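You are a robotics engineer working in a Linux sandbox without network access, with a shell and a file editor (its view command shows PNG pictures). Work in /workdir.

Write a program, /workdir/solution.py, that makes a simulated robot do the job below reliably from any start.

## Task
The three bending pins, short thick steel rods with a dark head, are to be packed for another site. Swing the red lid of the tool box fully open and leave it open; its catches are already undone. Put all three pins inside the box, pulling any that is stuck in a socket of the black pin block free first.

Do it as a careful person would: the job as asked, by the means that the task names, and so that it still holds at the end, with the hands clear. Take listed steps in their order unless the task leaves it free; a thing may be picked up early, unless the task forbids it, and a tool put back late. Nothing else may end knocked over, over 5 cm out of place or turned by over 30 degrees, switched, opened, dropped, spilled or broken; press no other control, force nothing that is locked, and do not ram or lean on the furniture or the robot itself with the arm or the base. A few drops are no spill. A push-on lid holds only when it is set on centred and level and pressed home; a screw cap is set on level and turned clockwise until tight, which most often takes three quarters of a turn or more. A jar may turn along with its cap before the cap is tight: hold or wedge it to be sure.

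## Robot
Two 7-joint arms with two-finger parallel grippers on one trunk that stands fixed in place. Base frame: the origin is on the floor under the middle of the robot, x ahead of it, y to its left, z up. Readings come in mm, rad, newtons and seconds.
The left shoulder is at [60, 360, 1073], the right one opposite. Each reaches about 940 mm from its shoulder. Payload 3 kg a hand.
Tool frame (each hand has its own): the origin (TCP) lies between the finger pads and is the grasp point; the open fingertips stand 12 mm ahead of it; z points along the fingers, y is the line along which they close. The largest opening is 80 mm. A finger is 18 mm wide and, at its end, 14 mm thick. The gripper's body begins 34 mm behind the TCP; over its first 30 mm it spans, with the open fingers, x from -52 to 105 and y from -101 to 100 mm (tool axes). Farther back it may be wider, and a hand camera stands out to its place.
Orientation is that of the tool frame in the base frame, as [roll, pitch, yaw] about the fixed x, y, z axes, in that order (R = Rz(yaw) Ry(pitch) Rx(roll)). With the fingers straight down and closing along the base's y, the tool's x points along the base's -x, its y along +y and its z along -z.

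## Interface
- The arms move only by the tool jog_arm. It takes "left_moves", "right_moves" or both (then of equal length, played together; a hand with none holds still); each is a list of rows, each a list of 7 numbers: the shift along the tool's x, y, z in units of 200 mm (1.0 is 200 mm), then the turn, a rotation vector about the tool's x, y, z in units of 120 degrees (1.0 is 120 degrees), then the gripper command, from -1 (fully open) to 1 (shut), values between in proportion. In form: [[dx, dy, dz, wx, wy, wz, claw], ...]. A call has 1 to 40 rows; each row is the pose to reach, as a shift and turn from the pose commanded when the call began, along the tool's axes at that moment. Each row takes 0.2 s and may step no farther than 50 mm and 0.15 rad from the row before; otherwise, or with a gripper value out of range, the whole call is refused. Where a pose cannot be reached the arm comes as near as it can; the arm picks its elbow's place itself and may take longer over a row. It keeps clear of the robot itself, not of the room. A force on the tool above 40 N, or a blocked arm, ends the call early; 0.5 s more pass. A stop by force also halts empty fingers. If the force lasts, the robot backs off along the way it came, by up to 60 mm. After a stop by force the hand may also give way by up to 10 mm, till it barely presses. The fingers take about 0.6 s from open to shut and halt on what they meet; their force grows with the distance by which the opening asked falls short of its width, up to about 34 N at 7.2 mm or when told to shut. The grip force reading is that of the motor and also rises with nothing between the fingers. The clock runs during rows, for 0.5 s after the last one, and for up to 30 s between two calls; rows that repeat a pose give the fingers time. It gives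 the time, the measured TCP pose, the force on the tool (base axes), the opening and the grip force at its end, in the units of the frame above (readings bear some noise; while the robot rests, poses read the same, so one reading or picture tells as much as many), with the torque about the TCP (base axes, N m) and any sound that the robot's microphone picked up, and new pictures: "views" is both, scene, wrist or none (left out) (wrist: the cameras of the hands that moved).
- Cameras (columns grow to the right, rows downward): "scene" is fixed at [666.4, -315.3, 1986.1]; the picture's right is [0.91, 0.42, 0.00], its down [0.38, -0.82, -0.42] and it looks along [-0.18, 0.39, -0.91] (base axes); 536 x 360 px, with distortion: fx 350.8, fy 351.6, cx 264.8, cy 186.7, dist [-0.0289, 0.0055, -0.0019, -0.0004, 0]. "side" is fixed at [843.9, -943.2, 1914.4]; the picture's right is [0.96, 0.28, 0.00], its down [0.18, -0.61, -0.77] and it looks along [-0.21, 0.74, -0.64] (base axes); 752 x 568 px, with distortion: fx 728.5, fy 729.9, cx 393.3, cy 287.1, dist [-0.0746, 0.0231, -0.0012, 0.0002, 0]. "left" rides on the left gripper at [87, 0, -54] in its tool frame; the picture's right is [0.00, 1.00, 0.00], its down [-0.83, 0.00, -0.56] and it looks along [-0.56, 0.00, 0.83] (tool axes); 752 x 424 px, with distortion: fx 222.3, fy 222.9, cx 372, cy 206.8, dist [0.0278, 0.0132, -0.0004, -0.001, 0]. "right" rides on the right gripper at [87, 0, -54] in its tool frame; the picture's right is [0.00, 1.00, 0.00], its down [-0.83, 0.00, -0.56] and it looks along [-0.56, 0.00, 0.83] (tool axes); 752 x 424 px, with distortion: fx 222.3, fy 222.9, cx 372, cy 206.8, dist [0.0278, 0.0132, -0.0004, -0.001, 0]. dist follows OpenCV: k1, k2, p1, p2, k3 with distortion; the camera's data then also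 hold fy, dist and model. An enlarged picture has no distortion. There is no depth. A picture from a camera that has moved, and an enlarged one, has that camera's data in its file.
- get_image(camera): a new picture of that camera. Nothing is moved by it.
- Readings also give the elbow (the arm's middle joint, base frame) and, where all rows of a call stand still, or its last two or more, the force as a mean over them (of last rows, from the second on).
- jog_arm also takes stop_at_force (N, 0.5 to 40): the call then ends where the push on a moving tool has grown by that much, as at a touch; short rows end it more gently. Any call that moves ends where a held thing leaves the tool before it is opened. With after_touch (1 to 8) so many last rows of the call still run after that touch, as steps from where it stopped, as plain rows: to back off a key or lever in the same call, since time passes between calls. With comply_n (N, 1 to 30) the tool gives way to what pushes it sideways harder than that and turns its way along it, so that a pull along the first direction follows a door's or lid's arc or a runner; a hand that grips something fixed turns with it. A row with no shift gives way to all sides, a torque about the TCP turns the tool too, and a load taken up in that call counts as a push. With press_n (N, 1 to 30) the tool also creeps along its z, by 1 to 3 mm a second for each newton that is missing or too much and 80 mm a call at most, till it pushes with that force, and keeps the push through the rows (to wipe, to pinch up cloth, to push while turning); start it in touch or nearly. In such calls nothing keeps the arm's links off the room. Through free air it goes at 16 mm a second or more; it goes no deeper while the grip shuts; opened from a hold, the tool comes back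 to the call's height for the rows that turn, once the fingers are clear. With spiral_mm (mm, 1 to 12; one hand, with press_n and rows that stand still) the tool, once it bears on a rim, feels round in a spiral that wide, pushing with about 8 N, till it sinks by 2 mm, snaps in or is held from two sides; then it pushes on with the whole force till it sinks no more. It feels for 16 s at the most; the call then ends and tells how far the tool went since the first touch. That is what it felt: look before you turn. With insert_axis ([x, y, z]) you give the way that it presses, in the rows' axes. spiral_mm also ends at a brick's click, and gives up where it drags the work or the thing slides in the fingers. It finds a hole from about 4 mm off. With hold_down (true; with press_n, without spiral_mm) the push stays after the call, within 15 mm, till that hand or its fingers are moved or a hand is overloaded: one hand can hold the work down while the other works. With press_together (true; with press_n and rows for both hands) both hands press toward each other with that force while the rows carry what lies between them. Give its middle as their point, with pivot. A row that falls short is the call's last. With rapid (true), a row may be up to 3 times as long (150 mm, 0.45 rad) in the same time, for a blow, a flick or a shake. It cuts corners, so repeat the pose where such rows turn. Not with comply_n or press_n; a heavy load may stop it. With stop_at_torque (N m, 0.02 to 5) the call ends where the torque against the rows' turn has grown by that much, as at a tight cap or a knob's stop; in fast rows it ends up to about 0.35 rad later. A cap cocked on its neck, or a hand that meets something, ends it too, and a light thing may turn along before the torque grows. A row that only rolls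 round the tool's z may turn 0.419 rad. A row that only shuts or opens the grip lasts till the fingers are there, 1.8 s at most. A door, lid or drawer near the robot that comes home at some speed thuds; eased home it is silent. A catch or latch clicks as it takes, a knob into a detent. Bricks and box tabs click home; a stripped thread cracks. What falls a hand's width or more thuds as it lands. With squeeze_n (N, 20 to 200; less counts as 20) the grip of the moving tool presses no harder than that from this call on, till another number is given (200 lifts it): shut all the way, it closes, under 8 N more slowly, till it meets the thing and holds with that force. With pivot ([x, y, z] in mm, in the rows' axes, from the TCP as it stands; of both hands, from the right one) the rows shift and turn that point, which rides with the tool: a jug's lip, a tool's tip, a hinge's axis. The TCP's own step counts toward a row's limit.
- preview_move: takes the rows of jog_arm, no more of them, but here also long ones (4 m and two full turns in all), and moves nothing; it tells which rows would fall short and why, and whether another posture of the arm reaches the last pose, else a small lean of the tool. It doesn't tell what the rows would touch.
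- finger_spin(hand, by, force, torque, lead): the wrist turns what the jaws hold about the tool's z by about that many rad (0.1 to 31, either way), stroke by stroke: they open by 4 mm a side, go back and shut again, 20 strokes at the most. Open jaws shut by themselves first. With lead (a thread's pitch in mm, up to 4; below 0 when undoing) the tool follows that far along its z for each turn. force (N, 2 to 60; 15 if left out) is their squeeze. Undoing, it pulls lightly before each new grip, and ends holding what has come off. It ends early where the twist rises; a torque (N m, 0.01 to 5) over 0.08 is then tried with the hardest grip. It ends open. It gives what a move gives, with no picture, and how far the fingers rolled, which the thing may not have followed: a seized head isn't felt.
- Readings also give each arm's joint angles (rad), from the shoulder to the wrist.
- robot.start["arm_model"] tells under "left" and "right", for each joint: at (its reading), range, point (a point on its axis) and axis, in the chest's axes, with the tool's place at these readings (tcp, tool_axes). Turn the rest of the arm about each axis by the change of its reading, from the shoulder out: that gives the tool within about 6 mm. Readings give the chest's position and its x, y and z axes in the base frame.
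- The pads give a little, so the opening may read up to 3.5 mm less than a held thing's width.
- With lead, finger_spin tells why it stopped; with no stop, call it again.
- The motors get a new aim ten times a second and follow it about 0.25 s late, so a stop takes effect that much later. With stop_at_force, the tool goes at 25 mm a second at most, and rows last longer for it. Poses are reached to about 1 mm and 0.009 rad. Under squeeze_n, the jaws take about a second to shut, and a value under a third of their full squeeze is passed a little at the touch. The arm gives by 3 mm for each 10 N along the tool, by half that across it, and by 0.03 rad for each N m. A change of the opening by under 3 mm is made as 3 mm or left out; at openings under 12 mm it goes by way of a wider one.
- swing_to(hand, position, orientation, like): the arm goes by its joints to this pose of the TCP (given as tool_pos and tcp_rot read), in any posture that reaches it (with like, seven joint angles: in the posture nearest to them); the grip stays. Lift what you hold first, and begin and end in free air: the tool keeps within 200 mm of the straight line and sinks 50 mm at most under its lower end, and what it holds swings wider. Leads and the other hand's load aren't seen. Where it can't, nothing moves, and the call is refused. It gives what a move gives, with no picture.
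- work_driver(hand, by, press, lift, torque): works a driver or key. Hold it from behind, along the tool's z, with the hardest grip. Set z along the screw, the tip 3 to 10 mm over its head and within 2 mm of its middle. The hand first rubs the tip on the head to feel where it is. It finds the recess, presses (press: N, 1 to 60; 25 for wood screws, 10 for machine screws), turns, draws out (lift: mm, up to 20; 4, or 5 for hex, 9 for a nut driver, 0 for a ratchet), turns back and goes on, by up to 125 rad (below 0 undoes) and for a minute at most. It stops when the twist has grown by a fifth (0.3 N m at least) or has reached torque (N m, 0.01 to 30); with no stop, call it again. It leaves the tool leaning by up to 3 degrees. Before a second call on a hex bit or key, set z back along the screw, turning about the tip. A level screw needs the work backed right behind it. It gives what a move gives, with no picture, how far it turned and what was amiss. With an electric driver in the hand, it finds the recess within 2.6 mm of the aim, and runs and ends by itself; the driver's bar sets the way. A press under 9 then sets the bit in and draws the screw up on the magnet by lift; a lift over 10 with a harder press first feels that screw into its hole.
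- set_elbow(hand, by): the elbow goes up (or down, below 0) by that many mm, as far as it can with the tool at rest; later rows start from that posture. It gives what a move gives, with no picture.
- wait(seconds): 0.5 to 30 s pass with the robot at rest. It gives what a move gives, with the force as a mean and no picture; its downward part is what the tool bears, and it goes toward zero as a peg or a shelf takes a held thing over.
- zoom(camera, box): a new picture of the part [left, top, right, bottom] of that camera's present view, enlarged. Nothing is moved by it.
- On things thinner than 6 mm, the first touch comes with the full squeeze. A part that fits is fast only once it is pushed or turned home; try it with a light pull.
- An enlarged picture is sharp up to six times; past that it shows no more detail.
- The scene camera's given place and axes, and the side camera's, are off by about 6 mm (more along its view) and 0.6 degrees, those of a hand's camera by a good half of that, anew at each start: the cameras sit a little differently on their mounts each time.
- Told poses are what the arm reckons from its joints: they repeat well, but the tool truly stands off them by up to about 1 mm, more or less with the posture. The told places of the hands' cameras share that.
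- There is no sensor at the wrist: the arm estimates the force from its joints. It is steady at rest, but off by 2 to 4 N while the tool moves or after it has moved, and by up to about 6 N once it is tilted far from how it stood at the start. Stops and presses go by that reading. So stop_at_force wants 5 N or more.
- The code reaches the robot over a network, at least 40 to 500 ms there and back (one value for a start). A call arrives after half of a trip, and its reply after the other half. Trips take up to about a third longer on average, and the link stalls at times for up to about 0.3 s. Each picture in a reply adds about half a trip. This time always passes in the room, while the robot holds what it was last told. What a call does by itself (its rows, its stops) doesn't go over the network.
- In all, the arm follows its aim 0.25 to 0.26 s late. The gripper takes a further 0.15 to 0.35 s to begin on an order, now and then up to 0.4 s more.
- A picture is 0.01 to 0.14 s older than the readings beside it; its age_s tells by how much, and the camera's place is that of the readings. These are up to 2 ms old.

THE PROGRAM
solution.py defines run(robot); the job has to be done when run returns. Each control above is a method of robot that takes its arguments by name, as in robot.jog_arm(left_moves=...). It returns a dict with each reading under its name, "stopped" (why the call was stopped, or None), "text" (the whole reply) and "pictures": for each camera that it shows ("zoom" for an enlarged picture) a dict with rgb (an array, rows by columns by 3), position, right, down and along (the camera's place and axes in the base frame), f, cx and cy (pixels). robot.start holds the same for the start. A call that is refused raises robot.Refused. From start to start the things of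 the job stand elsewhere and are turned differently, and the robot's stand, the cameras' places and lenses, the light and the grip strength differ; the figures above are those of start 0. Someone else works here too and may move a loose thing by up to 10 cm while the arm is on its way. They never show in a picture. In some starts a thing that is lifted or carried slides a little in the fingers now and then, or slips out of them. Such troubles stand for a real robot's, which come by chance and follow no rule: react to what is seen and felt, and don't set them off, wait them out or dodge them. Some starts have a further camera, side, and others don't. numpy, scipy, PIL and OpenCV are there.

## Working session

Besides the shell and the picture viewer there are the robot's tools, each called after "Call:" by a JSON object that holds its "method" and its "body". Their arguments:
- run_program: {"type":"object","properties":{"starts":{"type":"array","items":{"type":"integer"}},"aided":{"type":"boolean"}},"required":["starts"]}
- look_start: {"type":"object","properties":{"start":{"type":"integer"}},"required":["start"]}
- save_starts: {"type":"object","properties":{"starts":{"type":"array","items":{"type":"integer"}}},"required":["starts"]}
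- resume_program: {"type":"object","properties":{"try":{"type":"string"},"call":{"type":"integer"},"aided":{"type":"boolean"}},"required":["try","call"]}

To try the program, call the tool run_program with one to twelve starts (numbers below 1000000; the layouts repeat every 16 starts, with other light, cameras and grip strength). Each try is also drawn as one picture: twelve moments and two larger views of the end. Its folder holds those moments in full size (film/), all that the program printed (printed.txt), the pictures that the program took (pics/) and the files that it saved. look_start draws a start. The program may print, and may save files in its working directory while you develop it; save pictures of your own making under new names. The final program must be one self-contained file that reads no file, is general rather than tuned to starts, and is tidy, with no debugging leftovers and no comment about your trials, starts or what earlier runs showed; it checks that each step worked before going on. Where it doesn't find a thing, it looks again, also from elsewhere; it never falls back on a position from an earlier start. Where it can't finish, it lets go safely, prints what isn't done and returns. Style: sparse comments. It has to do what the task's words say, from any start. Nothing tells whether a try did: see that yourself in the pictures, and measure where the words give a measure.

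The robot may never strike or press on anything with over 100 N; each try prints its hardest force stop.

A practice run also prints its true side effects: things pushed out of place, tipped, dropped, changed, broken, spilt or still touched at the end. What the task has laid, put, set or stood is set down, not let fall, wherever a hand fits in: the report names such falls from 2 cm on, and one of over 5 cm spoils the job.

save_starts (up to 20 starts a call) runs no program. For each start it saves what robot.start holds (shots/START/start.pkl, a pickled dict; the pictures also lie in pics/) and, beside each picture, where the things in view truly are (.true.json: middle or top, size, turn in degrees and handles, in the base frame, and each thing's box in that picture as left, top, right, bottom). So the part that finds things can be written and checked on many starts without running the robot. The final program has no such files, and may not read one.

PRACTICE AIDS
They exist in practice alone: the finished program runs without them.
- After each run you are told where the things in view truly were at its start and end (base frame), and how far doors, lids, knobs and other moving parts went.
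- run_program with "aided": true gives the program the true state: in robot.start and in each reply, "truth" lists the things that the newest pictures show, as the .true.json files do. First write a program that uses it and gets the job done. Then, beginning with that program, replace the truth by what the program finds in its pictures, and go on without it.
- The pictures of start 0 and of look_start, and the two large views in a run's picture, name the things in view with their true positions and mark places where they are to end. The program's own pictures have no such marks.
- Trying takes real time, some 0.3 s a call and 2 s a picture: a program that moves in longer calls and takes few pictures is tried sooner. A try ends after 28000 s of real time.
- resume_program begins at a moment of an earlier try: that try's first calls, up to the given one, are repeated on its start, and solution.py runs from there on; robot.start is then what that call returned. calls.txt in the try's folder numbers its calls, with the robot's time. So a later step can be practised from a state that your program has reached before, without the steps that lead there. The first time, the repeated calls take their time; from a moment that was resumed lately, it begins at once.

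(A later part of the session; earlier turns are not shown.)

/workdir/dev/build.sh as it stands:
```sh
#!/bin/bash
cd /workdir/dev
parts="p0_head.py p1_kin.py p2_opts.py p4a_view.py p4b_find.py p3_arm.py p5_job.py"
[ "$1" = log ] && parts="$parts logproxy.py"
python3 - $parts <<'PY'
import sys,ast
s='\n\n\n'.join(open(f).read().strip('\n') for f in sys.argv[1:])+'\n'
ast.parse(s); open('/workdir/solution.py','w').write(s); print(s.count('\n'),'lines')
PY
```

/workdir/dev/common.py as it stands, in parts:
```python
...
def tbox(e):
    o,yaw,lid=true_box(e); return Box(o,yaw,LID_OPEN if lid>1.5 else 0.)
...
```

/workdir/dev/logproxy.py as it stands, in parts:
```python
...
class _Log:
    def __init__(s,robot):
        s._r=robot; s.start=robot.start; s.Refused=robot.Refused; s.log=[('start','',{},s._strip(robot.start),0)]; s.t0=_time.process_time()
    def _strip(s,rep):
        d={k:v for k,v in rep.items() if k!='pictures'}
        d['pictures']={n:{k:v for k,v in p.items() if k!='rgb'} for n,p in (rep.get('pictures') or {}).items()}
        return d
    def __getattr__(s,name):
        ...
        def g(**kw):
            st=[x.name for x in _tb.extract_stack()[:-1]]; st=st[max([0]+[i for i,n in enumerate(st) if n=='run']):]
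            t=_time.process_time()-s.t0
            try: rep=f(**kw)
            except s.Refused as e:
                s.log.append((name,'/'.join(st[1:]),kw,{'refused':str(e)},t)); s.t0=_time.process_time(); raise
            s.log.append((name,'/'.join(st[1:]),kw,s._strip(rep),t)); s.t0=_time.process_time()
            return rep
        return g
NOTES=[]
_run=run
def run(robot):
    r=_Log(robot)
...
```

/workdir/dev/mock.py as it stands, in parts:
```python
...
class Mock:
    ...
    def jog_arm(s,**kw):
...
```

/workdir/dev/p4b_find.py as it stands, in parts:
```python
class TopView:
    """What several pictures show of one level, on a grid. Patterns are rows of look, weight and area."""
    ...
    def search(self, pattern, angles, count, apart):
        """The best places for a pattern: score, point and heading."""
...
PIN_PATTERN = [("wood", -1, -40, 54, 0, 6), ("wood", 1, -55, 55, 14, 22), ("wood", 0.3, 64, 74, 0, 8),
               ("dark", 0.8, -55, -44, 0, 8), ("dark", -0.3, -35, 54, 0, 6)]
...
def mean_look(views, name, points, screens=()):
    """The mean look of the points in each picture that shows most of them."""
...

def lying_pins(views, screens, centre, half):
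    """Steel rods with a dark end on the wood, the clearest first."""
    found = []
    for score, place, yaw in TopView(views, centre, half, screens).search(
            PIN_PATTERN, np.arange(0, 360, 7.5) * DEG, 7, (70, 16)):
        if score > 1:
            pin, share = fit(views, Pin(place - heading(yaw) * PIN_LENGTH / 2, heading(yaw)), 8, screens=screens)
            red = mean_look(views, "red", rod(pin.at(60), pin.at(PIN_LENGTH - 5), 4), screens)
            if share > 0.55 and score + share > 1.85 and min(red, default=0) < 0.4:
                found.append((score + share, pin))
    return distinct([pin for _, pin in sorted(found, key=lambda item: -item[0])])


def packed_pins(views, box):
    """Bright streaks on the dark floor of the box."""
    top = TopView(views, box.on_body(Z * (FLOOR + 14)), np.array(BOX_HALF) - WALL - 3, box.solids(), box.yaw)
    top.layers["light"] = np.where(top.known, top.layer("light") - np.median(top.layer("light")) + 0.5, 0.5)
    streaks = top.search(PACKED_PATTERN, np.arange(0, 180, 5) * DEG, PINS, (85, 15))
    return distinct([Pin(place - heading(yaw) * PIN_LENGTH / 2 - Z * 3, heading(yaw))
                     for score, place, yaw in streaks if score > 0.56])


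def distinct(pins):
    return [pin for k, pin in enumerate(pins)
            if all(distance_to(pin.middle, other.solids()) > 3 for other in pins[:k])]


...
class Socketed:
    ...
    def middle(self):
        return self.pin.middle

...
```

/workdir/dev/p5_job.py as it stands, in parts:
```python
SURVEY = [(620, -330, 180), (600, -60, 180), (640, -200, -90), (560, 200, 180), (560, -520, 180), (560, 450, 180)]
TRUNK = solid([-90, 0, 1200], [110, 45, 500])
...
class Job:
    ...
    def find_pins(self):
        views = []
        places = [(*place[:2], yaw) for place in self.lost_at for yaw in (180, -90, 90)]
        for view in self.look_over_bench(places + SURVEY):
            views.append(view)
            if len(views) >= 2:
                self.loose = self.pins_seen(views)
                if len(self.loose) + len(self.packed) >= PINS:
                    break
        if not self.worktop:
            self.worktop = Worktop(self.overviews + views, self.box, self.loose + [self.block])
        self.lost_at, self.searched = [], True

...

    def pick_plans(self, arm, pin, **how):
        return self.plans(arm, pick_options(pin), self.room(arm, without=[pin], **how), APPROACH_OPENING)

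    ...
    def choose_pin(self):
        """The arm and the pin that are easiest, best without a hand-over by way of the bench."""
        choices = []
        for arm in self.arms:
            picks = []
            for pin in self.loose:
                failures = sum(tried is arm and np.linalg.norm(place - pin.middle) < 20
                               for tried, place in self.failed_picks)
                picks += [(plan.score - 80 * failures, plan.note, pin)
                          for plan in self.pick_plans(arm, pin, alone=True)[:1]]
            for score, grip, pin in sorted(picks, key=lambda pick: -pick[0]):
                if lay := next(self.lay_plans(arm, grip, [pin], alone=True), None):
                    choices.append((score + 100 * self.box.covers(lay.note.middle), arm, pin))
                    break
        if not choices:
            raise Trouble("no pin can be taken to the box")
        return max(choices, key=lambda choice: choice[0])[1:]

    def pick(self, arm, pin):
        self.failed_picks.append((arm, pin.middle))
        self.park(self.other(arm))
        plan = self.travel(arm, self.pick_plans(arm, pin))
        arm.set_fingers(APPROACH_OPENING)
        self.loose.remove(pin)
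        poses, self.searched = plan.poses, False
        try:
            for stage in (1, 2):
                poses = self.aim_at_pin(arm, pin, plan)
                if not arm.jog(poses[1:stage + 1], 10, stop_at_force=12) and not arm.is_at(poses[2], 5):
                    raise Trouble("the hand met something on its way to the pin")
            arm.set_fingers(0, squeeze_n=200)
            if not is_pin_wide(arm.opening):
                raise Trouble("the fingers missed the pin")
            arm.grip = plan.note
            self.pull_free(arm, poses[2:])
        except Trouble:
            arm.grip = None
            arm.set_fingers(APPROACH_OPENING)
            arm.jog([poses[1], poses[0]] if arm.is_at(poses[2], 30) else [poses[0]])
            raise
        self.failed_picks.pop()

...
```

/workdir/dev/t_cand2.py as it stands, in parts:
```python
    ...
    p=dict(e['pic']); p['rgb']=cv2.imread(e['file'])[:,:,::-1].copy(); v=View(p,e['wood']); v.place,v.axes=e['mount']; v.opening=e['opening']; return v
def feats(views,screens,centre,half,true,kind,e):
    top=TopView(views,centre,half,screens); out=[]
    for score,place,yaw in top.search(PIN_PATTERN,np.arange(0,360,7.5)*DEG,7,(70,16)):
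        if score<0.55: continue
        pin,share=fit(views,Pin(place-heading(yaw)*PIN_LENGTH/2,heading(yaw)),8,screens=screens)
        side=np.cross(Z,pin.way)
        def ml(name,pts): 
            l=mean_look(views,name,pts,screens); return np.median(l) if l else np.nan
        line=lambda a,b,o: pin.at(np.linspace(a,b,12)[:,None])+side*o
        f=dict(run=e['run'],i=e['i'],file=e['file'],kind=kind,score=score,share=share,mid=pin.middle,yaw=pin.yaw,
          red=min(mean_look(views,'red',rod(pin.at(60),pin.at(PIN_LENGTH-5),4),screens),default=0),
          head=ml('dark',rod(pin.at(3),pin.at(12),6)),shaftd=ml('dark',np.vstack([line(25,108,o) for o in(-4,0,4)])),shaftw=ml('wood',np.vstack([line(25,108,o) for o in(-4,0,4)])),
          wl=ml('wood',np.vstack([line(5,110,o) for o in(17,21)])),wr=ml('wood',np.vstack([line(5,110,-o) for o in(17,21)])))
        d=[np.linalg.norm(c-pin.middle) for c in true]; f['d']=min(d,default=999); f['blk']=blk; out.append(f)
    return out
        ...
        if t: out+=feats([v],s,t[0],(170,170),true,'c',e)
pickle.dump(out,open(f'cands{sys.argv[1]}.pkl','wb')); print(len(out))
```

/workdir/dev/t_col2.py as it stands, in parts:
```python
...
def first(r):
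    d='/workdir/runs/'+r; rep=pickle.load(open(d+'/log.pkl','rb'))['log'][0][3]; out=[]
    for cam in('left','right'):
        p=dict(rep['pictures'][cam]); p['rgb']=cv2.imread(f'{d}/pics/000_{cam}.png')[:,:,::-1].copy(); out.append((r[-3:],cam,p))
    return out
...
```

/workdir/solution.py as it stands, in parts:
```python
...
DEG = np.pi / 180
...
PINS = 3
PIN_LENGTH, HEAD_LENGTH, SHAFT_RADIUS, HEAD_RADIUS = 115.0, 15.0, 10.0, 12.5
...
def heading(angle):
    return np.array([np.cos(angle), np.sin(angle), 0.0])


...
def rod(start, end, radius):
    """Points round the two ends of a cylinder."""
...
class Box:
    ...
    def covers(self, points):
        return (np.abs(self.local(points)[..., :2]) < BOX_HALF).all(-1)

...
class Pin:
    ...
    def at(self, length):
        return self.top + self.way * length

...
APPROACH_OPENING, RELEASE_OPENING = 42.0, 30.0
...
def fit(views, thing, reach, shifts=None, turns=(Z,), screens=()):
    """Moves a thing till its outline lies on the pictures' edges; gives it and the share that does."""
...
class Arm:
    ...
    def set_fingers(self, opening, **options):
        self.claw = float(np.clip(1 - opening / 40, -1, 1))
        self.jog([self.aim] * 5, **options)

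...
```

```bash
cd /workdir/dev; python3 - <<'EOF'
s=open('p4b_find.py').read()
a=s.index('def lying_pins('); b=s.index('def packed_pins(')
s=s[:a]+'''def pin_evidence(views, pin, screens):
    """Below 0 where the shaft doesn't look like bare steel, above 0 where the head is seen to be dark."""
    shaft, head = rod(pin.at(40), pin.at(PIN_LENGTH - 8), 4), rod(pin.at(3), pin.at(HEAD_LENGTH - 3), 6)
    for name, limit in (("red", 0.4), ("dark", 0.8), ("wood", 0.4)):
        if min(mean_look(views, name, shaft, screens), default=0) > limit:
            return -1.0
    return 0.2 * (max(mean_look(views, "dark", head, screens), default=0) > 0.25)


def lying_pins(views, screens, centre, half):
    """Steel rods with a dark end on the wood, the clearest first."""
    found = []
    for score, place, yaw in TopView(views, centre, half, screens).search(
            PIN_PATTERN, np.arange(0, 360, 7.5) * DEG, 10, (70, 16)):
        if score > 0.8:
            pin, share = fit(views, Pin(place - heading(yaw) * PIN_LENGTH / 2, heading(yaw)), 8, screens=screens)
            total = score + share + pin_evidence(views, pin, screens)
            if share > 0.55 and total > 1.85:
                found.append((total, pin))
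    return distinct([pin for _, pin in sorted(found, key=lambda item: -item[0])])


'''+s[b:]
open('p4b_find.py','w').write(s)
s=open('p5_job.py').read()
s=s.replace('''SURVEY = [(620, -330, 180), (600, -60, 180), (640, -200, -90), (560, 200, 180), (560, -520, 180), (560, 450, 180)]''','''SURVEY = [(620, -330, 180), (600, -60, 180), (640, -200, -90), (480, -200, 180), (560, -520, 180),
          (560, 200, 180), (560, 450, 180)]''')
s=s.replace('''                if len(self.loose) + len(self.packed) >= PINS:
                    break
''','''                if sum(self.failures(pin, self.arms) < 2 for pin in self.loose) + len(self.packed) >= PINS:
                    break
''')
s=s.replace('''                failures = sum(tried is arm and np.linalg.norm(place - pin.middle) < 20
                               for tried, place in self.failed_picks)
                picks += [(plan.score - 80 * failures, plan.note, pin)
''','''                picks += [(plan.score - 80 * self.failures(pin, [arm]), plan.note, pin)
''')
s=s.replace('''    def pick_plans(self''','''    def failures(self, pin, arms):
        return sum(arm in arms and np.linalg.norm(place - pin.middle) < 20 for arm, place in self.failed_picks)

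    def pick_plans(self''')
s=s.replace('''        poses, self.searched = plan.poses, False
''','''        poses, self.searched = plan.poses, False
''')
s=s.replace('''        except Trouble:
            arm.grip = None
            arm.set_fingers(APPROACH_OPENING)
''','''        except Trouble:
            arm.grip, self.lost_at = None, [pin.middle]
            arm.set_fingers(APPROACH_OPENING)
''')
open('p5_job.py','w').write(s)
s=open('logproxy.py').read()
s=s.replace('''            s.log.append((name,'/'.join(st[1:]),kw,s._strip(rep),t)); s.t0=_time.process_time()
            return rep
''','''            s.log.append((name,'/'.join(st[1:]),kw,s._strip(rep),t)); s.t0=_time.process_time()
            if CHAOS and name=='swing_to' and 14<rep[kw['hand']+'_opening']<29 and 'lay' in st and s.drops<CHAOS and s.rnd.random()<0.22:
                s.drops+=1; h=kw['hand']; print('chaos drop at',np.round(rep[h+'_tool_pos']))
                s.jog_arm(**{h+'_moves':[[0]*6+[0.1]]*4}); return s.jog_arm(**{h+'_moves':[[0]*6+[1]]*6})
            return rep
''')
s=s.replace("s.t0=_time.process_time()\n    def _strip","s.t0=_time.process_time()\n        s.drops=0; s.rnd=np.random.default_rng(int(robot.start['pictures']['left']['rgb'].sum()))\n    def _strip")
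s=s.replace("NOTES=[]","NOTES=[]\nCHAOS=0")
open('logproxy.py','w').write(s)
s=open('build.sh').read()
s+='[ -n "$2" ] && sed -i "s/^CHAOS=0/CHAOS=$2/" /workdir/solution.py\ntrue\n'
open('build.sh','w').write(s)
EOF
grep -n "lost_at" p5_job.py; cat > t_cand4.py <<'EOF'
src=open('/workdir/dev/t_cand2.py').read()
a=src.index('def feats'); b=src.index('out=[]\nfor r,g')
src=src[:a]+'''def feats(views,screens,centre,half,true,kind,e):
    P=lying_pins(views,screens,centre,half)
    if blk is None: return []
    P=[p for p in P if p.middle[0]<blk[0]+110]
    for p in P:
        if min([np.linalg.norm(c-p.middle) for c in true],default=999)>12: print('FALSE',e['run'],e['i'],kind,p.middle-blk)
    for c in true:
        if min([np.linalg.norm(c-p.middle) for p in P],default=999)>12 and not tbox(e).covers(c) and (np.abs(c-centre)[:2]<half).all(): print('MISS',e['run'],e['i'],kind,c-blk)
    return [1]
'''+src[b:].replace("pickle.dump(out,open(f'cands{sys.argv[1]}.pkl','wb')); ","")
exec(src)
EOF
export OMP_NUM_THREADS=1; python3 t_cand4.py 0 & python3 t_cand4.py 1; wait
```

```text
16:        self.failed_picks, self.failed_lays, self.lost_at = [], [], []
159:        places = [(*place[:2], yaw) for place in self.lost_at for yaw in (180, -90, 90)]
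168:        self.lost_at, self.searched = [], True
179:        self.lost_at = [place]
341:            arm.grip, self.lost_at = None, [pin.middle]
MISS 009_start214 58 c [-178. -137.  -55.]
MISS 009_start214 60 c [-178. -137.  -55.]
MISS 018_start1054 82 s2 [-209.  307. -954.]
MISS 018_start1054 82 s2 [-209.  307. -954.]
MISS 018_start1054 86 s3 [-209.  307. -954.]
MISS 018_start1054 86 s3 [-209.  307. -954.]
MISS 018_start1054 86 s3 [-209.  307. -954.]
MISS 018_start1054 89 s4 [-209.  307. -954.]
MISS 018_start1054 89 s4 [-209.  307. -954.]
MISS 018_start1054 89 s4 [-209.  307. -954.]
MISS 018_start1054 89 s4 [-209.  307. -954.]
MISS 018_start1054 91 s5 [-209.  307. -954.]
MISS 018_start1054 91 s5 [-209.  307. -954.]
MISS 018_start1054 91 s5 [-209.  307. -954.]
MISS 018_start1054 91 s5 [-209.  307. -954.]
MISS 018_start1054 91 s5 [-209.  307. -954.]
MISS 018_start1057 89 s2 [-332.  -33.  -54.]
MISS 018_start1057 89 s2 [-332.  -33.  -54.]
MISS 018_start1057 92 s3 [-332.  -33.  -54.]
MISS 018_start1057 92 s3 [-332.  -33.  -54.]
MISS 018_start1057 92 s3 [-332.  -33.  -54.]
112
MISS 009_start211 74 s4 [-125. -190.  -54.]
MISS 009_start211 77 s5 [-173. -136.  -54.]
MISS 009_start211 77 s5 [-173. -136.  -54.]
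MISS 009_start211 77 s5 [-173. -136.  -54.]
MISS 009_start211 77 s5 [-125. -190.  -54.]
MISS 009_start211 77 s5 [-125. -190.  -54.]
MISS 009_start211 68 c [-125. -190.  -54.]
MISS 010_start215 90 c [-147.  -51.  -54.]
MISS 010_start219 80 c [-106.  -30.  -54.]
MISS 010_start219 82 c [-106.  -30.  -54.]
MISS 012_start259 51 c [-124. -120.  -54.]
MISS 012_start259 53 c [-124. -120.  -54.]
113
```

```bash
cd /workdir/dev; ./build.sh log 2; grep -n "^CHAOS" ../solution.py
```

```text
1601 lines
1594:CHAOS=2
```

Call:
{"method": "run_program", "body": {"starts": [1104,1105,1106,1107,1108,1109,1110,1112,1114,1117,1118,1119], "aided": true}}

```text
start 1104: the program ran to its end; ended at 291 s after 136 calls; force stops 0; side effects: pin was dropped, not set down; pin was dropped, not set down; bending pin was let fall 12 cm into its place; bending pin was let fall 18 cm into its place; picture: runs/019_start1104/film.png
truly, at the start (base frame, mm): tool box lid middle [643.0, 109.0, 1067.0], turned to -0.0 degrees (shut 0.0, open 105.0); bending pin middle [798.0, -130.0, 965.0], turned 0.0 degrees; tool box middle [643.0, 110.0, 963.0], turned 0.0 degrees; bending pin middle [798.0, -30.0, 965.0], turned 0.0 degrees; bending pin middle [620.0, -217.0, 910.0], turned 0.0 degrees
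truly, at the end (base frame, mm): tool box lid middle [639.0, 289.0, 1118.0], turned to 105.0 degrees (shut 0.0, open 105.0); bending pin middle [710.0, -47.0, 911.0], turned -122.0 degrees; tool box middle [641.0, 112.0, 963.0], turned 0.0 degrees; bending pin middle [553.0, 132.0, 915.0], turned -160.0 degrees; bending pin middle [470.0, 113.0, 915.0], turned -168.0 degrees
truly, parts that move: tool box lid turns from 0 (shut) to 105 (open) degrees: -0 at the start, -0 to 105 on the way, 105 at the end; left tool box catch turns from 0 (shut) to 90 (open) degrees: 90 at the start, 90 to 90 on the way, 90 at the end; right tool box catch turns from 0 (shut) to 90 (open) degrees: 90 at the start, 90 to 90 on the way, 90 at the end; vice jaw slides from 0 (shut) to 80 (open) mm: -0 at the start, -0 to -0 on the way, -0 at the end; anti-spatter spray bottle trigger turns from 0 (shut) to 20 (open) degrees: -0 at the start, -0 to -0 on the way, -0 at the end
Trouble: the pin slipped out of the fingers
chaos drop at [ 566.  137. 1102.]
Trouble: the pin slipped out of the fingers
chaos drop at [ 740.  -95. 1080.]
Trouble: the pin slipped out of the fingers
Trouble: no pin can be taken to the box
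Trouble: no pin can be taken to the box
Trouble: no pin can be taken to the box
Trouble: no pin can be taken to the box
Trouble: no pin can be taken to the box
Trouble: no pin can be taken to the box
Trouble: no pin can be taken to the box
Trouble: no pin can be taken to the box
Trouble: no pin can be taken to the box
Trouble: no pin can be taken to the box
Trouble: no pin can be taken to the box
Trouble: no pin can be taken to the box
Trouble: no pin can be taken to the box
Not done: only 2 of the 3 pins are in the box

start 1105: the program ran to its end; ended at 320 s after 152 calls; force stops 0; side effects: none; picture: runs/019_start1105/film.png
truly, at the start (base frame, mm): tool box lid middle [472.0, 111.0, 1067.0], turned to -0.0 degrees (shut 0.0, open 105.0); bending pin middle [698.0, -180.0, 965.0], turned 0.0 degrees; tool box middle [473.0, 111.0, 963.0], turned -91.0 degrees; bending pin middle [698.0, -80.0, 965.0], turned 0.0 degrees; bending pin middle [520.0, -267.0, 910.0], turned 0.0 degrees; left tool box catch middle [344.0, 226.0, 986.0], turned to 90.0 degrees (shut 0.0, open 90.0)
truly, at the end (base frame, mm): tool box lid middle [651.0, 110.0, 1118.0], turned to 105.0 degrees (shut 0.0, open 105.0); bending pin middle [475.0, 42.0, 915.0], turned 90.0 degrees; tool box middle [474.0, 114.0, 963.0], turned -91.0 degrees; bending pin middle [477.0, 148.0, 915.0], turned 108.0 degrees; bending pin middle [452.0, 86.0, 915.0], turned 86.0 degrees; vice jaw middle [358.0, 510.0, 970.0], slid to -0.0 (shut 0.0, open 80.0); vice screw bar middle [283.0, 510.0, 946.0], turned to -0.0 degrees (shut 0.0, open 200.0)
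truly, parts that move: tool box lid turns from 0 (shut) to 105 (open) degrees: -0 at the start, -0 to 105 on the way, 105 at the end; left tool box catch turns from 0 (shut) to 90 (open) degrees: 90 at the start, 90 to 90 on the way, 90 at the end; right tool box catch turns from 0 (shut) to 90 (open) degrees: 90 at the start, 90 to 90 on the way, 90 at the end; vice jaw slides from 0 (shut) to 80 (open) mm: -0 at the start, -0 to -0 on the way, -0 at the end; vice screw bar turns from 0 (shut) to 200 (open) degrees: -0 at the start, -0 to -0 on the way, -0 at the end; left workbench drawer slides from 0 (shut) to 415 (open) mm: 0 at the start, 0 to 0 on the way, 0 at the end; anti-spatter spray bottle trigger turns from 0 (shut) to 20 (open) degrees: -0 at the start, -0 to -0 on the way, -0 at the end
chaos drop at [ 508. -187.  997.]
Trouble: the pin slipped out of the fingers
chaos drop at [ 480. -124. 1069.]
Trouble: the pin slipped out of the fingers
Done: the lid is open and the pins are in the box

start 1106: the program ran to its end; ended at 298 s after 125 calls; force stops 0; side effects: pin was dropped, not set down; pin was dropped, not set down; bending pin was let fall 18 cm into its place; bending pin was let fall 17 cm into its place; picture: runs/019_start1106/film.png
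truly, at the start (base frame, mm): tool box lid middle [511.0, 193.0, 1067.0], turned to -0.0 degrees (shut 0.0, open 105.0); bending pin middle [698.0, -180.0, 965.0], turned 0.0 degrees; tool box middle [513.0, 193.0, 963.0], turned -110.0 degrees; bending pin middle [698.0, -80.0, 965.0], turned 0.0 degrees; bending pin middle [520.0, -267.0, 910.0], turned 0.0 degrees
truly, at the end (base frame, mm): tool box lid middle [680.0, 132.0, 1118.0], turned to 105.0 degrees (shut 0.0, open 105.0); bending pin middle [429.0, 84.0, 915.0], turned 47.0 degrees; tool box middle [514.0, 194.0, 963.0], turned -110.0 degrees; bending pin middle [416.0, 74.0, 928.0], turned 26.0 degrees; bending pin middle [471.0, 138.0, 915.0], turned 61.0 degrees; vice jaw middle [358.0, 510.0, 970.0], slid to -0.0 (shut 0.0, open 80.0); left tool box catch middle [429.0, 345.0, 986.0], turned to 90.0 degrees (shut 0.0, open 90.0)
truly, parts that move: tool box lid turns from 0 (shut) to 105 (open) degrees: -0 at the start, -0 to 105 on the way, 105 at the end; right tool box catch turns from 0 (shut) to 90 (open) degrees: 90 at the start, 90 to 90 on the way, 90 at the end; left tool box catch turns from 0 (shut) to 90 (open) degrees: 90 at the start, 90 to 90 on the way, 90 at the end; vice jaw slides from 0 (shut) to 80 (open) mm: -0 at the start, -0 to -0 on the way, -0 at the end; vice screw bar turns from 0 (shut) to 200 (open) degrees: -0 at the start, -0 to -0 on the way, -0 at the end; left workbench drawer slides from 0 (shut) to 415 (open) mm: 0 at the start, 0 to 0 on the way, 0 at the end; anti-spatter spray bottle trigger turns from 0 (shut) to 20 (open) degrees: -0 at the start, -0 to -0 on the way, -0 at the end; right workbench drawer slides from 0 (shut) to 415 (open) mm: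 0 at the start, 0 to 0 on the way, 0 at the end
chaos drop at [ 461.   65. 1134.]
Trouble: the pin slipped out of the fingers
chaos drop at [ 477.   78. 1134.]
Trouble: the pin slipped out of the fingers
Not done: only 2 of the 3 pins are in the box

start 1107: the program ran to its end; ended at 467 s after 195 calls; force stops 0; side effects: pin was dropped, not set down; pin was dropped, not set down; bending pin was let fall 10 cm into its place; bending pin was let fall 16 cm into its place; picture: runs/019_start1107/film.png
truly, at the start (base frame, mm): tool box lid middle [559.0, 191.0, 1067.0], turned to -0.0 degrees (shut 0.0, open 105.0); bending pin middle [748.0, -180.0, 965.0], turned 0.0 degrees; tool box middle [559.0, 190.0, 963.0], turned 171.0 degrees; bending pin middle [748.0, -80.0, 965.0], turned 0.0 degrees; bending pin middle [570.0, -267.0, 910.0], turned 0.0 degrees
truly, at the end (base frame, mm): tool box lid middle [530.0, 14.0, 1118.0], turned to 105.0 degrees (shut 0.0, open 105.0); bending pin middle [712.0, -144.0, 911.0], turned -178.0 degrees; tool box middle [559.0, 189.0, 963.0], turned 171.0 degrees; bending pin middle [485.0, 222.0, 914.0], turned 171.0 degrees; bending pin middle [580.0, 143.0, 915.0], turned 170.0 degrees; vice jaw middle [408.0, 510.0, 970.0], slid to -0.0 (shut 0.0, open 80.0); vice screw bar middle [333.0, 510.0, 946.0], turned to -0.0 degrees (shut 0.0, open 200.0)
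truly, parts that move: tool box lid turns from 0 (shut) to 105 (open) degrees: -0 at the start, -0 to 105 on the way, 105 at the end; right tool box catch turns from 0 (shut) to 90 (open) degrees: 90 at the start, 90 to 90 on the way, 90 at the end; left tool box catch turns from 0 (shut) to 90 (open) degrees: 90 at the start, 90 to 90 on the way, 90 at the end; vice jaw slides from 0 (shut) to 80 (open) mm: -0 at the start, -0 to -0 on the way, -0 at the end; vice screw bar turns from 0 (shut) to 200 (open) degrees: -0 at the start, -0 to -0 on the way, -0 at the end; anti-spatter spray bottle trigger turns from 0 (shut) to 20 (open) degrees: -0 at the start, -0 to -0 on the way, -0 at the end
chaos drop at [ 566.  203. 1102.]
Trouble: the pin slipped out of the fingers
chaos drop at [ 678. -190. 1050.]
Trouble: the pin slipped out of the fingers
Not done: only 2 of the 3 pins are in the box

start 1108: the program ran to its end; ended at 318 s after 138 calls; force stops 0; side effects: pin was dropped, not set down; bending pin was let fall 15 cm into its place; picture: runs/019_start1108/film.png
truly, at the start (base frame, mm): tool box lid middle [522.0, 226.0, 1067.0], turned to -0.0 degrees (shut 0.0, open 105.0); bending pin middle [698.0, -130.0, 965.0], turned 0.0 degrees; tool box middle [521.0, 226.0, 963.0], turned 66.0 degrees; bending pin middle [698.0, -30.0, 965.0], turned 0.0 degrees; bending pin middle [520.0, -217.0, 910.0], turned 0.0 degrees
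truly, at the end (base frame, mm): tool box lid middle [360.0, 302.0, 1118.0], turned to 105.0 degrees (shut 0.0, open 105.0); bending pin middle [532.0, 211.0, 915.0], turned -113.0 degrees; tool box middle [522.0, 228.0, 963.0], turned 65.0 degrees; bending pin middle [488.0, 171.0, 915.0], turned -113.0 degrees; bending pin middle [486.0, 83.0, 915.0], turned -66.0 degrees; vice jaw middle [358.0, 560.0, 970.0], slid to -0.0 (shut 0.0, open 80.0); vice screw bar middle [283.0, 560.0, 946.0], turned to -0.0 degrees (shut 0.0, open 200.0)
truly, parts that move: tool box lid turns from 0 (shut) to 105 (open) degrees: -0 at the start, -0 to 105 on the way, 105 at the end; left tool box catch turns from 0 (shut) to 90 (open) degrees: 90 at the start, 90 to 90 on the way, 90 at the end; right tool box catch turns from 0 (shut) to 90 (open) degrees: 90 at the start, 90 to 90 on the way, 90 at the end; vice jaw slides from 0 (shut) to 80 (open) mm: -0 at the start, -0 to -0 on the way, -0 at the end; vice screw bar turns from 0 (shut) to 200 (open) degrees: -0 at the start, -0 to -0 on the way, -0 at the end; anti-spatter spray bottle trigger turns from 0 (shut) to 20 (open) degrees: -0 at the start, -0 to -0 on the way, -0 at the end; parts scale tare button slides from 0 (shut) to 2 (open) mm: -0 at the start, -0 to -0 on the way, -0 at the end
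chaos drop at [ 645.  -38. 1050.]
Trouble: the pin slipped out of the fingers
chaos drop at [ 568.  120. 1064.]
Trouble: the pin slipped out of the fingers
Done: the lid is open and the pins are in the box

start 1109: the program ran to its end; ended at 242 s after 97 calls; force stops 0; side effects: pin was dropped, not set down; bending pin was let fall 19 cm into its place; picture: runs/019_start1109/film.png
truly, at the start (base frame, mm): tool box lid middle [560.0, 232.0, 1067.0], turned to -0.0 degrees (shut 0.0, open 105.0); bending pin middle [748.0, -230.0, 965.0], turned 0.0 degrees; tool box middle [559.0, 234.0, 963.0], turned 15.0 degrees; bending pin middle [748.0, -130.0, 965.0], turned 0.0 degrees; bending pin middle [570.0, -317.0, 910.0], turned 0.0 degrees
truly, at the end (base frame, mm): tool box lid middle [513.0, 405.0, 1118.0], turned to 105.0 degrees (shut 0.0, open 105.0); bending pin middle [533.0, 226.0, 915.0], turned -163.0 degrees; tool box middle [558.0, 234.0, 963.0], turned 15.0 degrees; bending pin middle [485.0, 215.0, 915.0], turned 13.0 degrees; bending pin middle [620.0, 231.0, 915.0], turned -161.0 degrees; vice jaw middle [408.0, 460.0, 970.0], slid to -0.0 (shut 0.0, open 80.0)
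truly, parts that move: tool box lid turns from 0 (shut) to 105 (open) degrees: -0 at the start, -0 to 105 on the way, 105 at the end; left tool box catch turns from 0 (shut) to 90 (open) degrees: 90 at the start, 90 to 90 on the way, 90 at the end; right tool box catch turns from 0 (shut) to 90 (open) degrees: 90 at the start, 90 to 90 on the way, 90 at the end; vice jaw slides from 0 (shut) to 80 (open) mm: -0 at the start, -0 to -0 on the way, -0 at the end; vice screw bar turns from 0 (shut) to 200 (open) degrees: -0 at the start, -0 to -0 on the way, -0 at the end; anti-spatter spray bottle trigger turns from 0 (shut) to 20 (open) degrees: -0 at the start, -0 to -0 on the way, -0 at the end
chaos drop at [ 585.  212. 1107.]
Trouble: the pin slipped out of the fingers
Done: the lid is open and the pins are in the box

start 1110: the program ran to its end; ended at 698 s after 316 calls; force stops 0; side effects: none; picture: runs/019_start1110/film.png
truly, at the start (base frame, mm): tool box lid middle [560.0, 180.0, 1067.0], turned to -0.0 degrees (shut 0.0, open 105.0); bending pin middle [748.0, -230.0, 965.0], turned 0.0 degrees; tool box middle [560.0, 179.0, 963.0], turned 157.0 degrees; bending pin middle [748.0, -130.0, 965.0], turned 0.0 degrees; bending pin middle [570.0, -317.0, 910.0], turned 0.0 degrees
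truly, at the end (base frame, mm): tool box lid middle [488.0, 16.0, 1118.0], turned to 105.0 degrees (shut 0.0, open 105.0); bending pin middle [486.0, 223.0, 915.0], turned 139.0 degrees; tool box middle [557.0, 180.0, 963.0], turned 157.0 degrees; bending pin middle [562.0, 205.0, 914.0], turned -23.0 degrees; bending pin middle [611.0, 176.0, 914.0], turned 157.0 degrees; vice jaw middle [408.0, 460.0, 970.0], slid to -0.0 (shut 0.0, open 80.0); vice screw bar middle [333.0, 460.0, 946.0], turned to -0.0 degrees (shut 0.0, open 200.0)
truly, parts that move: tool box lid turns from 0 (shut) to 105 (open) degrees: -0 at the start, -0 to 105 on the way, 105 at the end; right tool box catch turns from 0 (shut) to 90 (open) degrees: 90 at the start, 90 to 90 on the way, 90 at the end; left tool box catch turns from 0 (shut) to 90 (open) degrees: 90 at the start, 90 to 90 on the way, 90 at the end; anti-spatter spray bottle trigger turns from 0 (shut) to 20 (open) degrees: -0 at the start, -0 to -0 on the way, -0 at the end; vice jaw slides from 0 (shut) to 80 (open) mm: -0 at the start, -0 to -0 on the way, -0 at the end; vice screw bar turns from 0 (shut) to 200 (open) degrees: -0 at the start, -0 to -0 on the way, -0 at the end
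chaos drop at [ 522. -145. 1245.]
Trouble: the pin slipped out of the fingers
Trouble: the pin is not where it was
chaos drop at [ 595. -210. 1057.]
Trouble: the pin slipped out of the fingers
Trouble: the pin is not where it was
Trouble: the pin is not where it was
Done: the lid is open and the pins are in the box

start 1112: the program ran to its end; ended at 355 s after 166 calls; force stops 0; side effects: pin was dropped, not set down; bending pin was let fall 18 cm into its place; picture: runs/019_start1112/film.png
truly, at the start (base frame, mm): tool box lid middle [591.0, 213.0, 1067.0], turned to -0.0 degrees (shut 0.0, open 105.0); bending pin middle [748.0, -180.0, 965.0], turned 0.0 degrees; tool box middle [592.0, 212.0, 963.0], turned -169.0 degrees; bending pin middle [748.0, -80.0, 965.0], turned 0.0 degrees; bending pin middle [570.0, -267.0, 910.0], turned 0.0 degrees
truly, at the end (base frame, mm): tool box lid middle [624.0, 37.0, 1118.0], turned to 105.0 degrees (shut 0.0, open 105.0); bending pin middle [630.0, 196.0, 914.0], turned -171.0 degrees; tool box middle [591.0, 211.0, 963.0], turned -169.0 degrees; bending pin middle [579.0, 226.0, 915.0], turned 12.0 degrees; bending pin middle [522.0, 218.0, 915.0], turned 13.0 degrees; vice jaw middle [408.0, 510.0, 970.0], slid to -0.0 (shut 0.0, open 80.0); vice screw bar middle [333.0, 510.0, 946.0], turned to -0.0 degrees (shut 0.0, open 200.0)
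truly, parts that move: tool box lid turns from 0 (shut) to 105 (open) degrees: -0 at the start, -0 to 105 on the way, 105 at the end; right tool box catch turns from 0 (shut) to 90 (open) degrees: 90 at the start, 90 to 90 on the way, 90 at the end; left tool box catch turns from 0 (shut) to 90 (open) degrees: 90 at the start, 90 to 90 on the way, 90 at the end; anti-spatter spray bottle trigger turns from 0 (shut) to 20 (open) degrees: -0 at the start, -0 to -0 on the way, -0 at the end; vice jaw slides from 0 (shut) to 80 (open) mm: -0 at the start, -0 to -0 on the way, -0 at the end; vice screw bar turns from 0 (shut) to 200 (open) degrees: -0 at the start, -0 to -0 on the way, -0 at the end
chaos drop at [ 631.  -84. 1329.]
Trouble: the pin slipped out of the fingers
chaos drop at [ 512.  218. 1103.]
Trouble: the pin slipped out of the fingers
Done: the lid is open and the pins are in the box

start 1114: the program ran to its end; ended at 396 s after 156 calls; force stops 0; side effects: none; picture: runs/019_start1114/film.png
truly, at the start (base frame, mm): tool box lid middle [577.0, 237.0, 1067.0], turned to -0.0 degrees (shut 0.0, open 105.0); bending pin middle [748.0, -180.0, 965.0], turned 0.0 degrees; tool box middle [577.0, 236.0, 963.0], turned -156.0 degrees; bending pin middle [748.0, -80.0, 965.0], turned 0.0 degrees; bending pin middle [570.0, -267.0, 910.0], turned 0.0 degrees; right tool box catch middle [421.0, 310.0, 986.0], turned to 90.0 degrees (shut 0.0, open 90.0)
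truly, at the end (base frame, mm): tool box lid middle [651.0, 75.0, 1118.0], turned to 105.0 degrees (shut 0.0, open 105.0); bending pin middle [518.0, 206.0, 915.0], turned 46.0 degrees; tool box middle [578.0, 237.0, 963.0], turned -156.0 degrees; bending pin middle [644.0, 265.0, 915.0], turned -174.0 degrees; bending pin middle [593.0, 211.0, 915.0], turned 25.0 degrees; vice jaw middle [408.0, 510.0, 970.0], slid to -0.0 (shut 0.0, open 80.0); vice screw bar middle [333.0, 510.0, 946.0], turned to -0.0 degrees (shut 0.0, open 200.0); right tool box catch middle [421.0, 311.0, 986.0], turned to 90.0 degrees (shut 0.0, open 90.0)
truly, parts that move: tool box lid turns from 0 (shut) to 105 (open) degrees: -0 at the start, -0 to 105 on the way, 105 at the end; right tool box catch turns from 0 (shut) to 90 (open) degrees: 90 at the start, 90 to 90 on the way, 90 at the end; left tool box catch turns from 0 (shut) to 90 (open) degrees: 90 at the start, 90 to 90 on the way, 90 at the end; vice jaw slides from 0 (shut) to 80 (open) mm: -0 at the start, -0 to -0 on the way, -0 at the end; anti-spatter spray bottle trigger turns from 0 (shut) to 20 (open) degrees: -0 at the start, -0 to -0 on the way, -0 at the end; vice screw bar turns from 0 (shut) to 200 (open) degrees: -0 at the start, -0 to -0 on the way, -0 at the end
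chaos drop at [ 529. -216. 1159.]
Trouble: the pin slipped out of the fingers
chaos drop at [ 626. -180.  963.]
Trouble: the pin slipped out of the fingers
Done: the lid is open and the pins are in the box

start 1117: the program ran to its end; ended at 504 s after 248 calls; force stops 0; side effects: none; picture: runs/019_start1117/film.png
truly, at the start (base frame, mm): tool box lid middle [621.0, 146.0, 1067.0], turned to -0.0 degrees (shut 0.0, open 105.0); bending pin middle [798.0, -180.0, 965.0], turned 0.0 degrees; tool box middle [621.0, 145.0, 963.0], turned -177.0 degrees; bending pin middle [798.0, -80.0, 965.0], turned 0.0 degrees; bending pin middle [620.0, -267.0, 910.0], turned 0.0 degrees; right tool box catch middle [503.0, 271.0, 986.0], turned to 90.0 degrees (shut 0.0, open 90.0)
truly, at the end (base frame, mm): tool box lid middle [630.0, -33.0, 1118.0], turned to 105.0 degrees (shut 0.0, open 105.0); bending pin middle [650.0, 163.0, 915.0], turned -179.0 degrees; tool box middle [621.0, 145.0, 963.0], turned -177.0 degrees; bending pin middle [555.0, 137.0, 915.0], turned 3.0 degrees; bending pin middle [598.0, 159.0, 915.0], turned 3.0 degrees; vice screw bar middle [383.0, 510.0, 946.0], turned to -0.0 degrees (shut 0.0, open 200.0); vice jaw middle [458.0, 510.0, 970.0], slid to -0.0 (shut 0.0, open 80.0)
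truly, parts that move: tool box lid turns from 0 (shut) to 105 (open) degrees: -0 at the start, -0 to 105 on the way, 105 at the end; right tool box catch turns from 0 (shut) to 90 (open) degrees: 90 at the start, 90 to 90 on the way, 90 at the end; left tool box catch turns from 0 (shut) to 90 (open) degrees: 90 at the start, 90 to 90 on the way, 90 at the end; vice jaw slides from 0 (shut) to 80 (open) mm: -0 at the start, -0 to -0 on the way, -0 at the end; vice screw bar turns from 0 (shut) to 200 (open) degrees: -0 at the start, -0 to -0 on the way, -0 at the end; anti-spatter spray bottle trigger turns from 0 (shut) to 20 (open) degrees: -0 at the start, -0 to -0 on the way, -0 at the end; parts scale tare button slides from 0 (shut) to 2 (open) mm: -0 at the start, -0 to -0 on the way, -0 at the end
Trouble: the pin has been moved
chaos drop at [ 728. -199. 1064.]
Trouble: the pin slipped out of the fingers
chaos drop at [ 773. -168. 1060.]
Trouble: the pin slipped out of the fingers
Done: the lid is open and the pins are in the box

start 1118: the program ran to its end; ended at 1970 s after 839 calls; force stops 0; side effects: bending pin was let fall 5 cm into its place; picture: runs/019_start1118/film.png
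truly, at the start (base frame, mm): tool box lid middle [572.0, 317.0, 1067.0], turned to -0.0 degrees (shut 0.0, open 105.0); bending pin middle [748.0, -180.0, 965.0], turned 0.0 degrees; tool box middle [572.0, 316.0, 963.0], turned -177.0 degrees; bending pin middle [748.0, -80.0, 965.0], turned 0.0 degrees; bending pin middle [570.0, -267.0, 910.0], turned 0.0 degrees
truly, at the end (base frame, mm): tool box lid middle [578.0, 137.0, 1118.0], turned to 105.0 degrees (shut 0.0, open 105.0); bending pin middle [695.0, -171.0, 957.0], turned 60.0 degrees; tool box middle [570.0, 314.0, 963.0], turned -177.0 degrees; bending pin middle [610.0, -149.0, 910.0], turned 1.0 degrees; bending pin middle [492.0, 331.0, 914.0], turned -178.0 degrees; right tool box catch middle [452.0, 441.0, 986.0], turned to 90.0 degrees (shut 0.0, open 90.0); vice jaw middle [408.0, 510.0, 970.0], slid to -0.0 (shut 0.0, open 80.0); vice screw bar middle [333.0, 510.0, 946.0], turned to -0.0 degrees (shut 0.0, open 200.0)
truly, parts that move: tool box lid turns from 0 (shut) to 105 (open) degrees: -0 at the start, -0 to 105 on the way, 105 at the end; right tool box catch turns from 0 (shut) to 90 (open) degrees: 90 at the start, 89.9 to 90 on the way, 90 at the end; left tool box catch turns from 0 (shut) to 90 (open) degrees: 90 at the start, 90 to 90 on the way, 90 at the end; vice jaw slides from 0 (shut) to 80 (open) mm: -0 at the start, -0 to -0 on the way, -0 at the end; anti-spatter spray bottle trigger turns from 0 (shut) to 20 (open) degrees: -0 at the start, -0 to -0 on the way, -0 at the end; vice screw bar turns from 0 (shut) to 200 (open) degrees: -0 at the start, -0 to -0 on the way, -0 at the end; parts scale tare button slides from 0 (shut) to 2 (open) mm: -0 at the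 start, -0 to -0 on the way, -0 at the end
chaos drop at [ 695.  141. 1335.]
Trouble: the pin slipped out of the fingers
chaos drop at [ 702. -176. 1051.]
Trouble: the pin slipped out of the fingers
Trouble: the pin is not where it was
Trouble: the hand met something on its way to the pin
Trouble: the hand met something on its way to the pin
Not done: only 1 of the 3 pins are in the box

start 1119: the program ran to its end; ended at 354 s after 151 calls; force stops 0; side effects: pin was dropped, not set down; bending pin was let fall 19 cm into its place; picture: runs/019_start1119/film.png
truly, at the start (base frame, mm): tool box lid middle [519.0, 95.0, 1067.0], turned to -0.0 degrees (shut 0.0, open 105.0); bending pin middle [748.0, -230.0, 965.0], turned 0.0 degrees; tool box middle [520.0, 95.0, 963.0], turned -95.0 degrees; bending pin middle [748.0, -130.0, 965.0], turned 0.0 degrees; bending pin middle [570.0, -317.0, 910.0], turned 0.0 degrees; left tool box catch middle [399.0, 218.0, 986.0], turned to 90.0 degrees (shut 0.0, open 90.0)
truly, at the end (base frame, mm): tool box lid middle [698.0, 80.0, 1118.0], turned to 105.0 degrees (shut 0.0, open 105.0); bending pin middle [535.0, 25.0, 915.0], turned -6.0 degrees; tool box middle [521.0, 96.0, 963.0], turned -95.0 degrees; bending pin middle [529.0, 137.0, 915.0], turned 85.0 degrees; bending pin middle [510.0, 182.0, 914.0], turned 85.0 degrees; vice jaw middle [408.0, 460.0, 970.0], slid to -0.0 (shut 0.0, open 80.0); vice screw bar middle [333.0, 460.0, 946.0], turned to -0.0 degrees (shut 0.0, open 200.0)
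truly, parts that move: tool box lid turns from 0 (shut) to 105 (open) degrees: -0 at the start, -0 to 105 on the way, 105 at the end; left tool box catch turns from 0 (shut) to 90 (open) degrees: 90 at the start, 90 to 90 on the way, 90 at the end; right tool box catch turns from 0 (shut) to 90 (open) degrees: 90 at the start, 90 to 90 on the way, 90 at the end; vice jaw slides from 0 (shut) to 80 (open) mm: -0 at the start, -0 to -0 on the way, -0 at the end; vice screw bar turns from 0 (shut) to 200 (open) degrees: -0 at the start, -0 to -0 on the way, -0 at the end; anti-spatter spray bottle trigger turns from 0 (shut) to 20 (open) degrees: -0 at the start, -0 to -0 on the way, -0 at the end
chaos drop at [ 503.   21. 1134.]
Trouble: the pin slipped out of the fingers
chaos drop at [ 676. -249. 1224.]
Trouble: the pin slipped out of the fingers
Done: the lid is open and the pins are in the box
```

```bash
cd /workdir/dev; python3 events.py '019_start1118' | cut -c1-190 | head -60; python3 events.py '019_start1104' '019_start1107' '019_start1110' | cut -c1-190
```

```text
019_start1118 cpu 507 max 9
   5 l take_stock [(570, -267, 910), (748, -180, 965), (748, -80, 965)]
   47 l lay/travel ['heard: thud']
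   52 l take_stock [(570, -267, 910), (748, -180, 965), (782, -27, 911)]
   79 l take_stock [(570, -267, 910), (697, -177, 957), (782, -27, 911)]
   96 l lay [(492, 332, 1098), (697, -177, 957), (782, -27, 911)]
   100 l lay [(492, 331, 914), (697, -177, 957), (782, -27, 911)]
   159 r lay [(492, 331, 914), (611, -149, 911), (697, -177, 957)]
   188 l pick  [ 610. -154. 1024.] -> [ 612. -155.  980.] [ 0. -1.  2.] stopped in row 7 (left hand): the force on the tool changed by as much
   232 l pick  [ 609. -152. 1024.] -> [ 610. -154.  980.] [ 2. -2.  1.] stopped in row 7 (left hand): the force on the tool changed by as much
   284 r lay [(492, 331, 914), (611, -150, 910), (697, -176, 957)]
   319 r lay [(492, 331, 914), (610, -150, 910), (697, -176, 957)]
   354 r lay [(492, 331, 914), (610, -149, 910), (696, -175, 957)]
   390 r lay [(492, 331, 914), (610, -150, 910), (696, -175, 957)]
   463 r lay [(492, 331, 914), (610, -149, 910), (696, -174, 957)]
   497 r lay [(492, 331, 914), (610, -150, 910), (696, -174, 957)]
   569 r lay [(492, 331, 914), (610, -149, 910), (695, -173, 957)]
   641 r lay [(492, 331, 914), (610, -150, 910), (695, -173, 957)]
   677 r lay [(492, 331, 914), (610, -149, 910), (695, -172, 957)]
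   714 r lay [(492, 331, 914), (610, -150, 910), (695, -172, 957)]
   748 r lay [(492, 331, 914), (610, -149, 910), (695, -172, 957)]
   783 r lay [(492, 331, 914), (611, -149, 910), (695, -171, 957)]
   818 r lay [(492, 331, 914), (610, -149, 910), (695, -171, 957)]
019_start1104 cpu 40 max 6
   4 l take_stock [(620, -217, 910), (798, -130, 965), (798, -30, 965)]
   43 r pick/pull_free LOST [ 619. -226.  913.] -> [ 619. -226.  962.] [-2.  1. -1.] stopped in row 10 (right hand): the held thing left the tool; the comm
   51 l take_stock [(641, -213, 911), (798, -130, 965), (798, -30, 965)]
   76 r lay/travel ['heard: thud']
   83 l take_stock [(470, 113, 915), (798, -130, 965), (798, -30, 965)]
   98 r lay/travel ['heard: thud']
   106 l take_stock [(470, 113, 915), (710, -47, 911), (798, -30, 965)]
   129 r lay [(470, 113, 915), (547, 129, 1112), (710, -47, 911)]
   133 r lay [(470, 113, 915), (553, 132, 915), (710, -47, 911)]
019_start1107 cpu 88 max 8
   4 l take_stock [(570, -267, 910), (748, -180, 965), (748, -80, 965)]
   48 l lay/travel ['heard: thud']
   54 l take_stock [(580, 143, 915), (748, -180, 965), (748, -80, 965)]
   75 l take_stock [(580, 143, 915), (712, -144, 911), (748, -80, 965)]
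   126 r lay [(580, 143, 915), (582, -212, 911), (712, -144, 911)]
   164 l lay [(484, 221, 1095), (580, 143, 915), (712, -144, 911)]
   168 l lay [(485, 222, 914), (580, 143, 915), (712, -144, 911)]
019_start1110 cpu 128 max 8
   4 l take_stock [(570, -317, 910), (748, -230, 965), (748, -130, 965)]
   46 l lay/travel ['heard: thud']
   53 l take_stock [(544, -78, 911), (748, -230, 965), (748, -130, 965)]
   97 r lay/travel ['heard: thud']
   104 l take_stock [(544, -78, 911), (620, -217, 911), (748, -130, 965)]
   133 l lay [(483, 222, 1100), (544, -78, 911), (748, -130, 965)]
   137 l lay [(486, 223, 915), (544, -78, 911), (748, -130, 965)]
   159 r lay [(486, 223, 915), (544, -78, 911), (582, -207, 911)]
   180 l lay [(486, 223, 915), (544, -78, 911), (562, 206, 1097)]
   184 l lay [(486, 223, 915), (544, -78, 911), (562, 205, 914)]
   291 l lay [(486, 223, 915), (562, 205, 914), (703, 443, 911)]
   305 l lay [(486, 223, 915), (562, 205, 914), (610, 176, 1099)]
   309 l lay [(486, 223, 915), (562, 205, 914), (611, 176, 914)]
```

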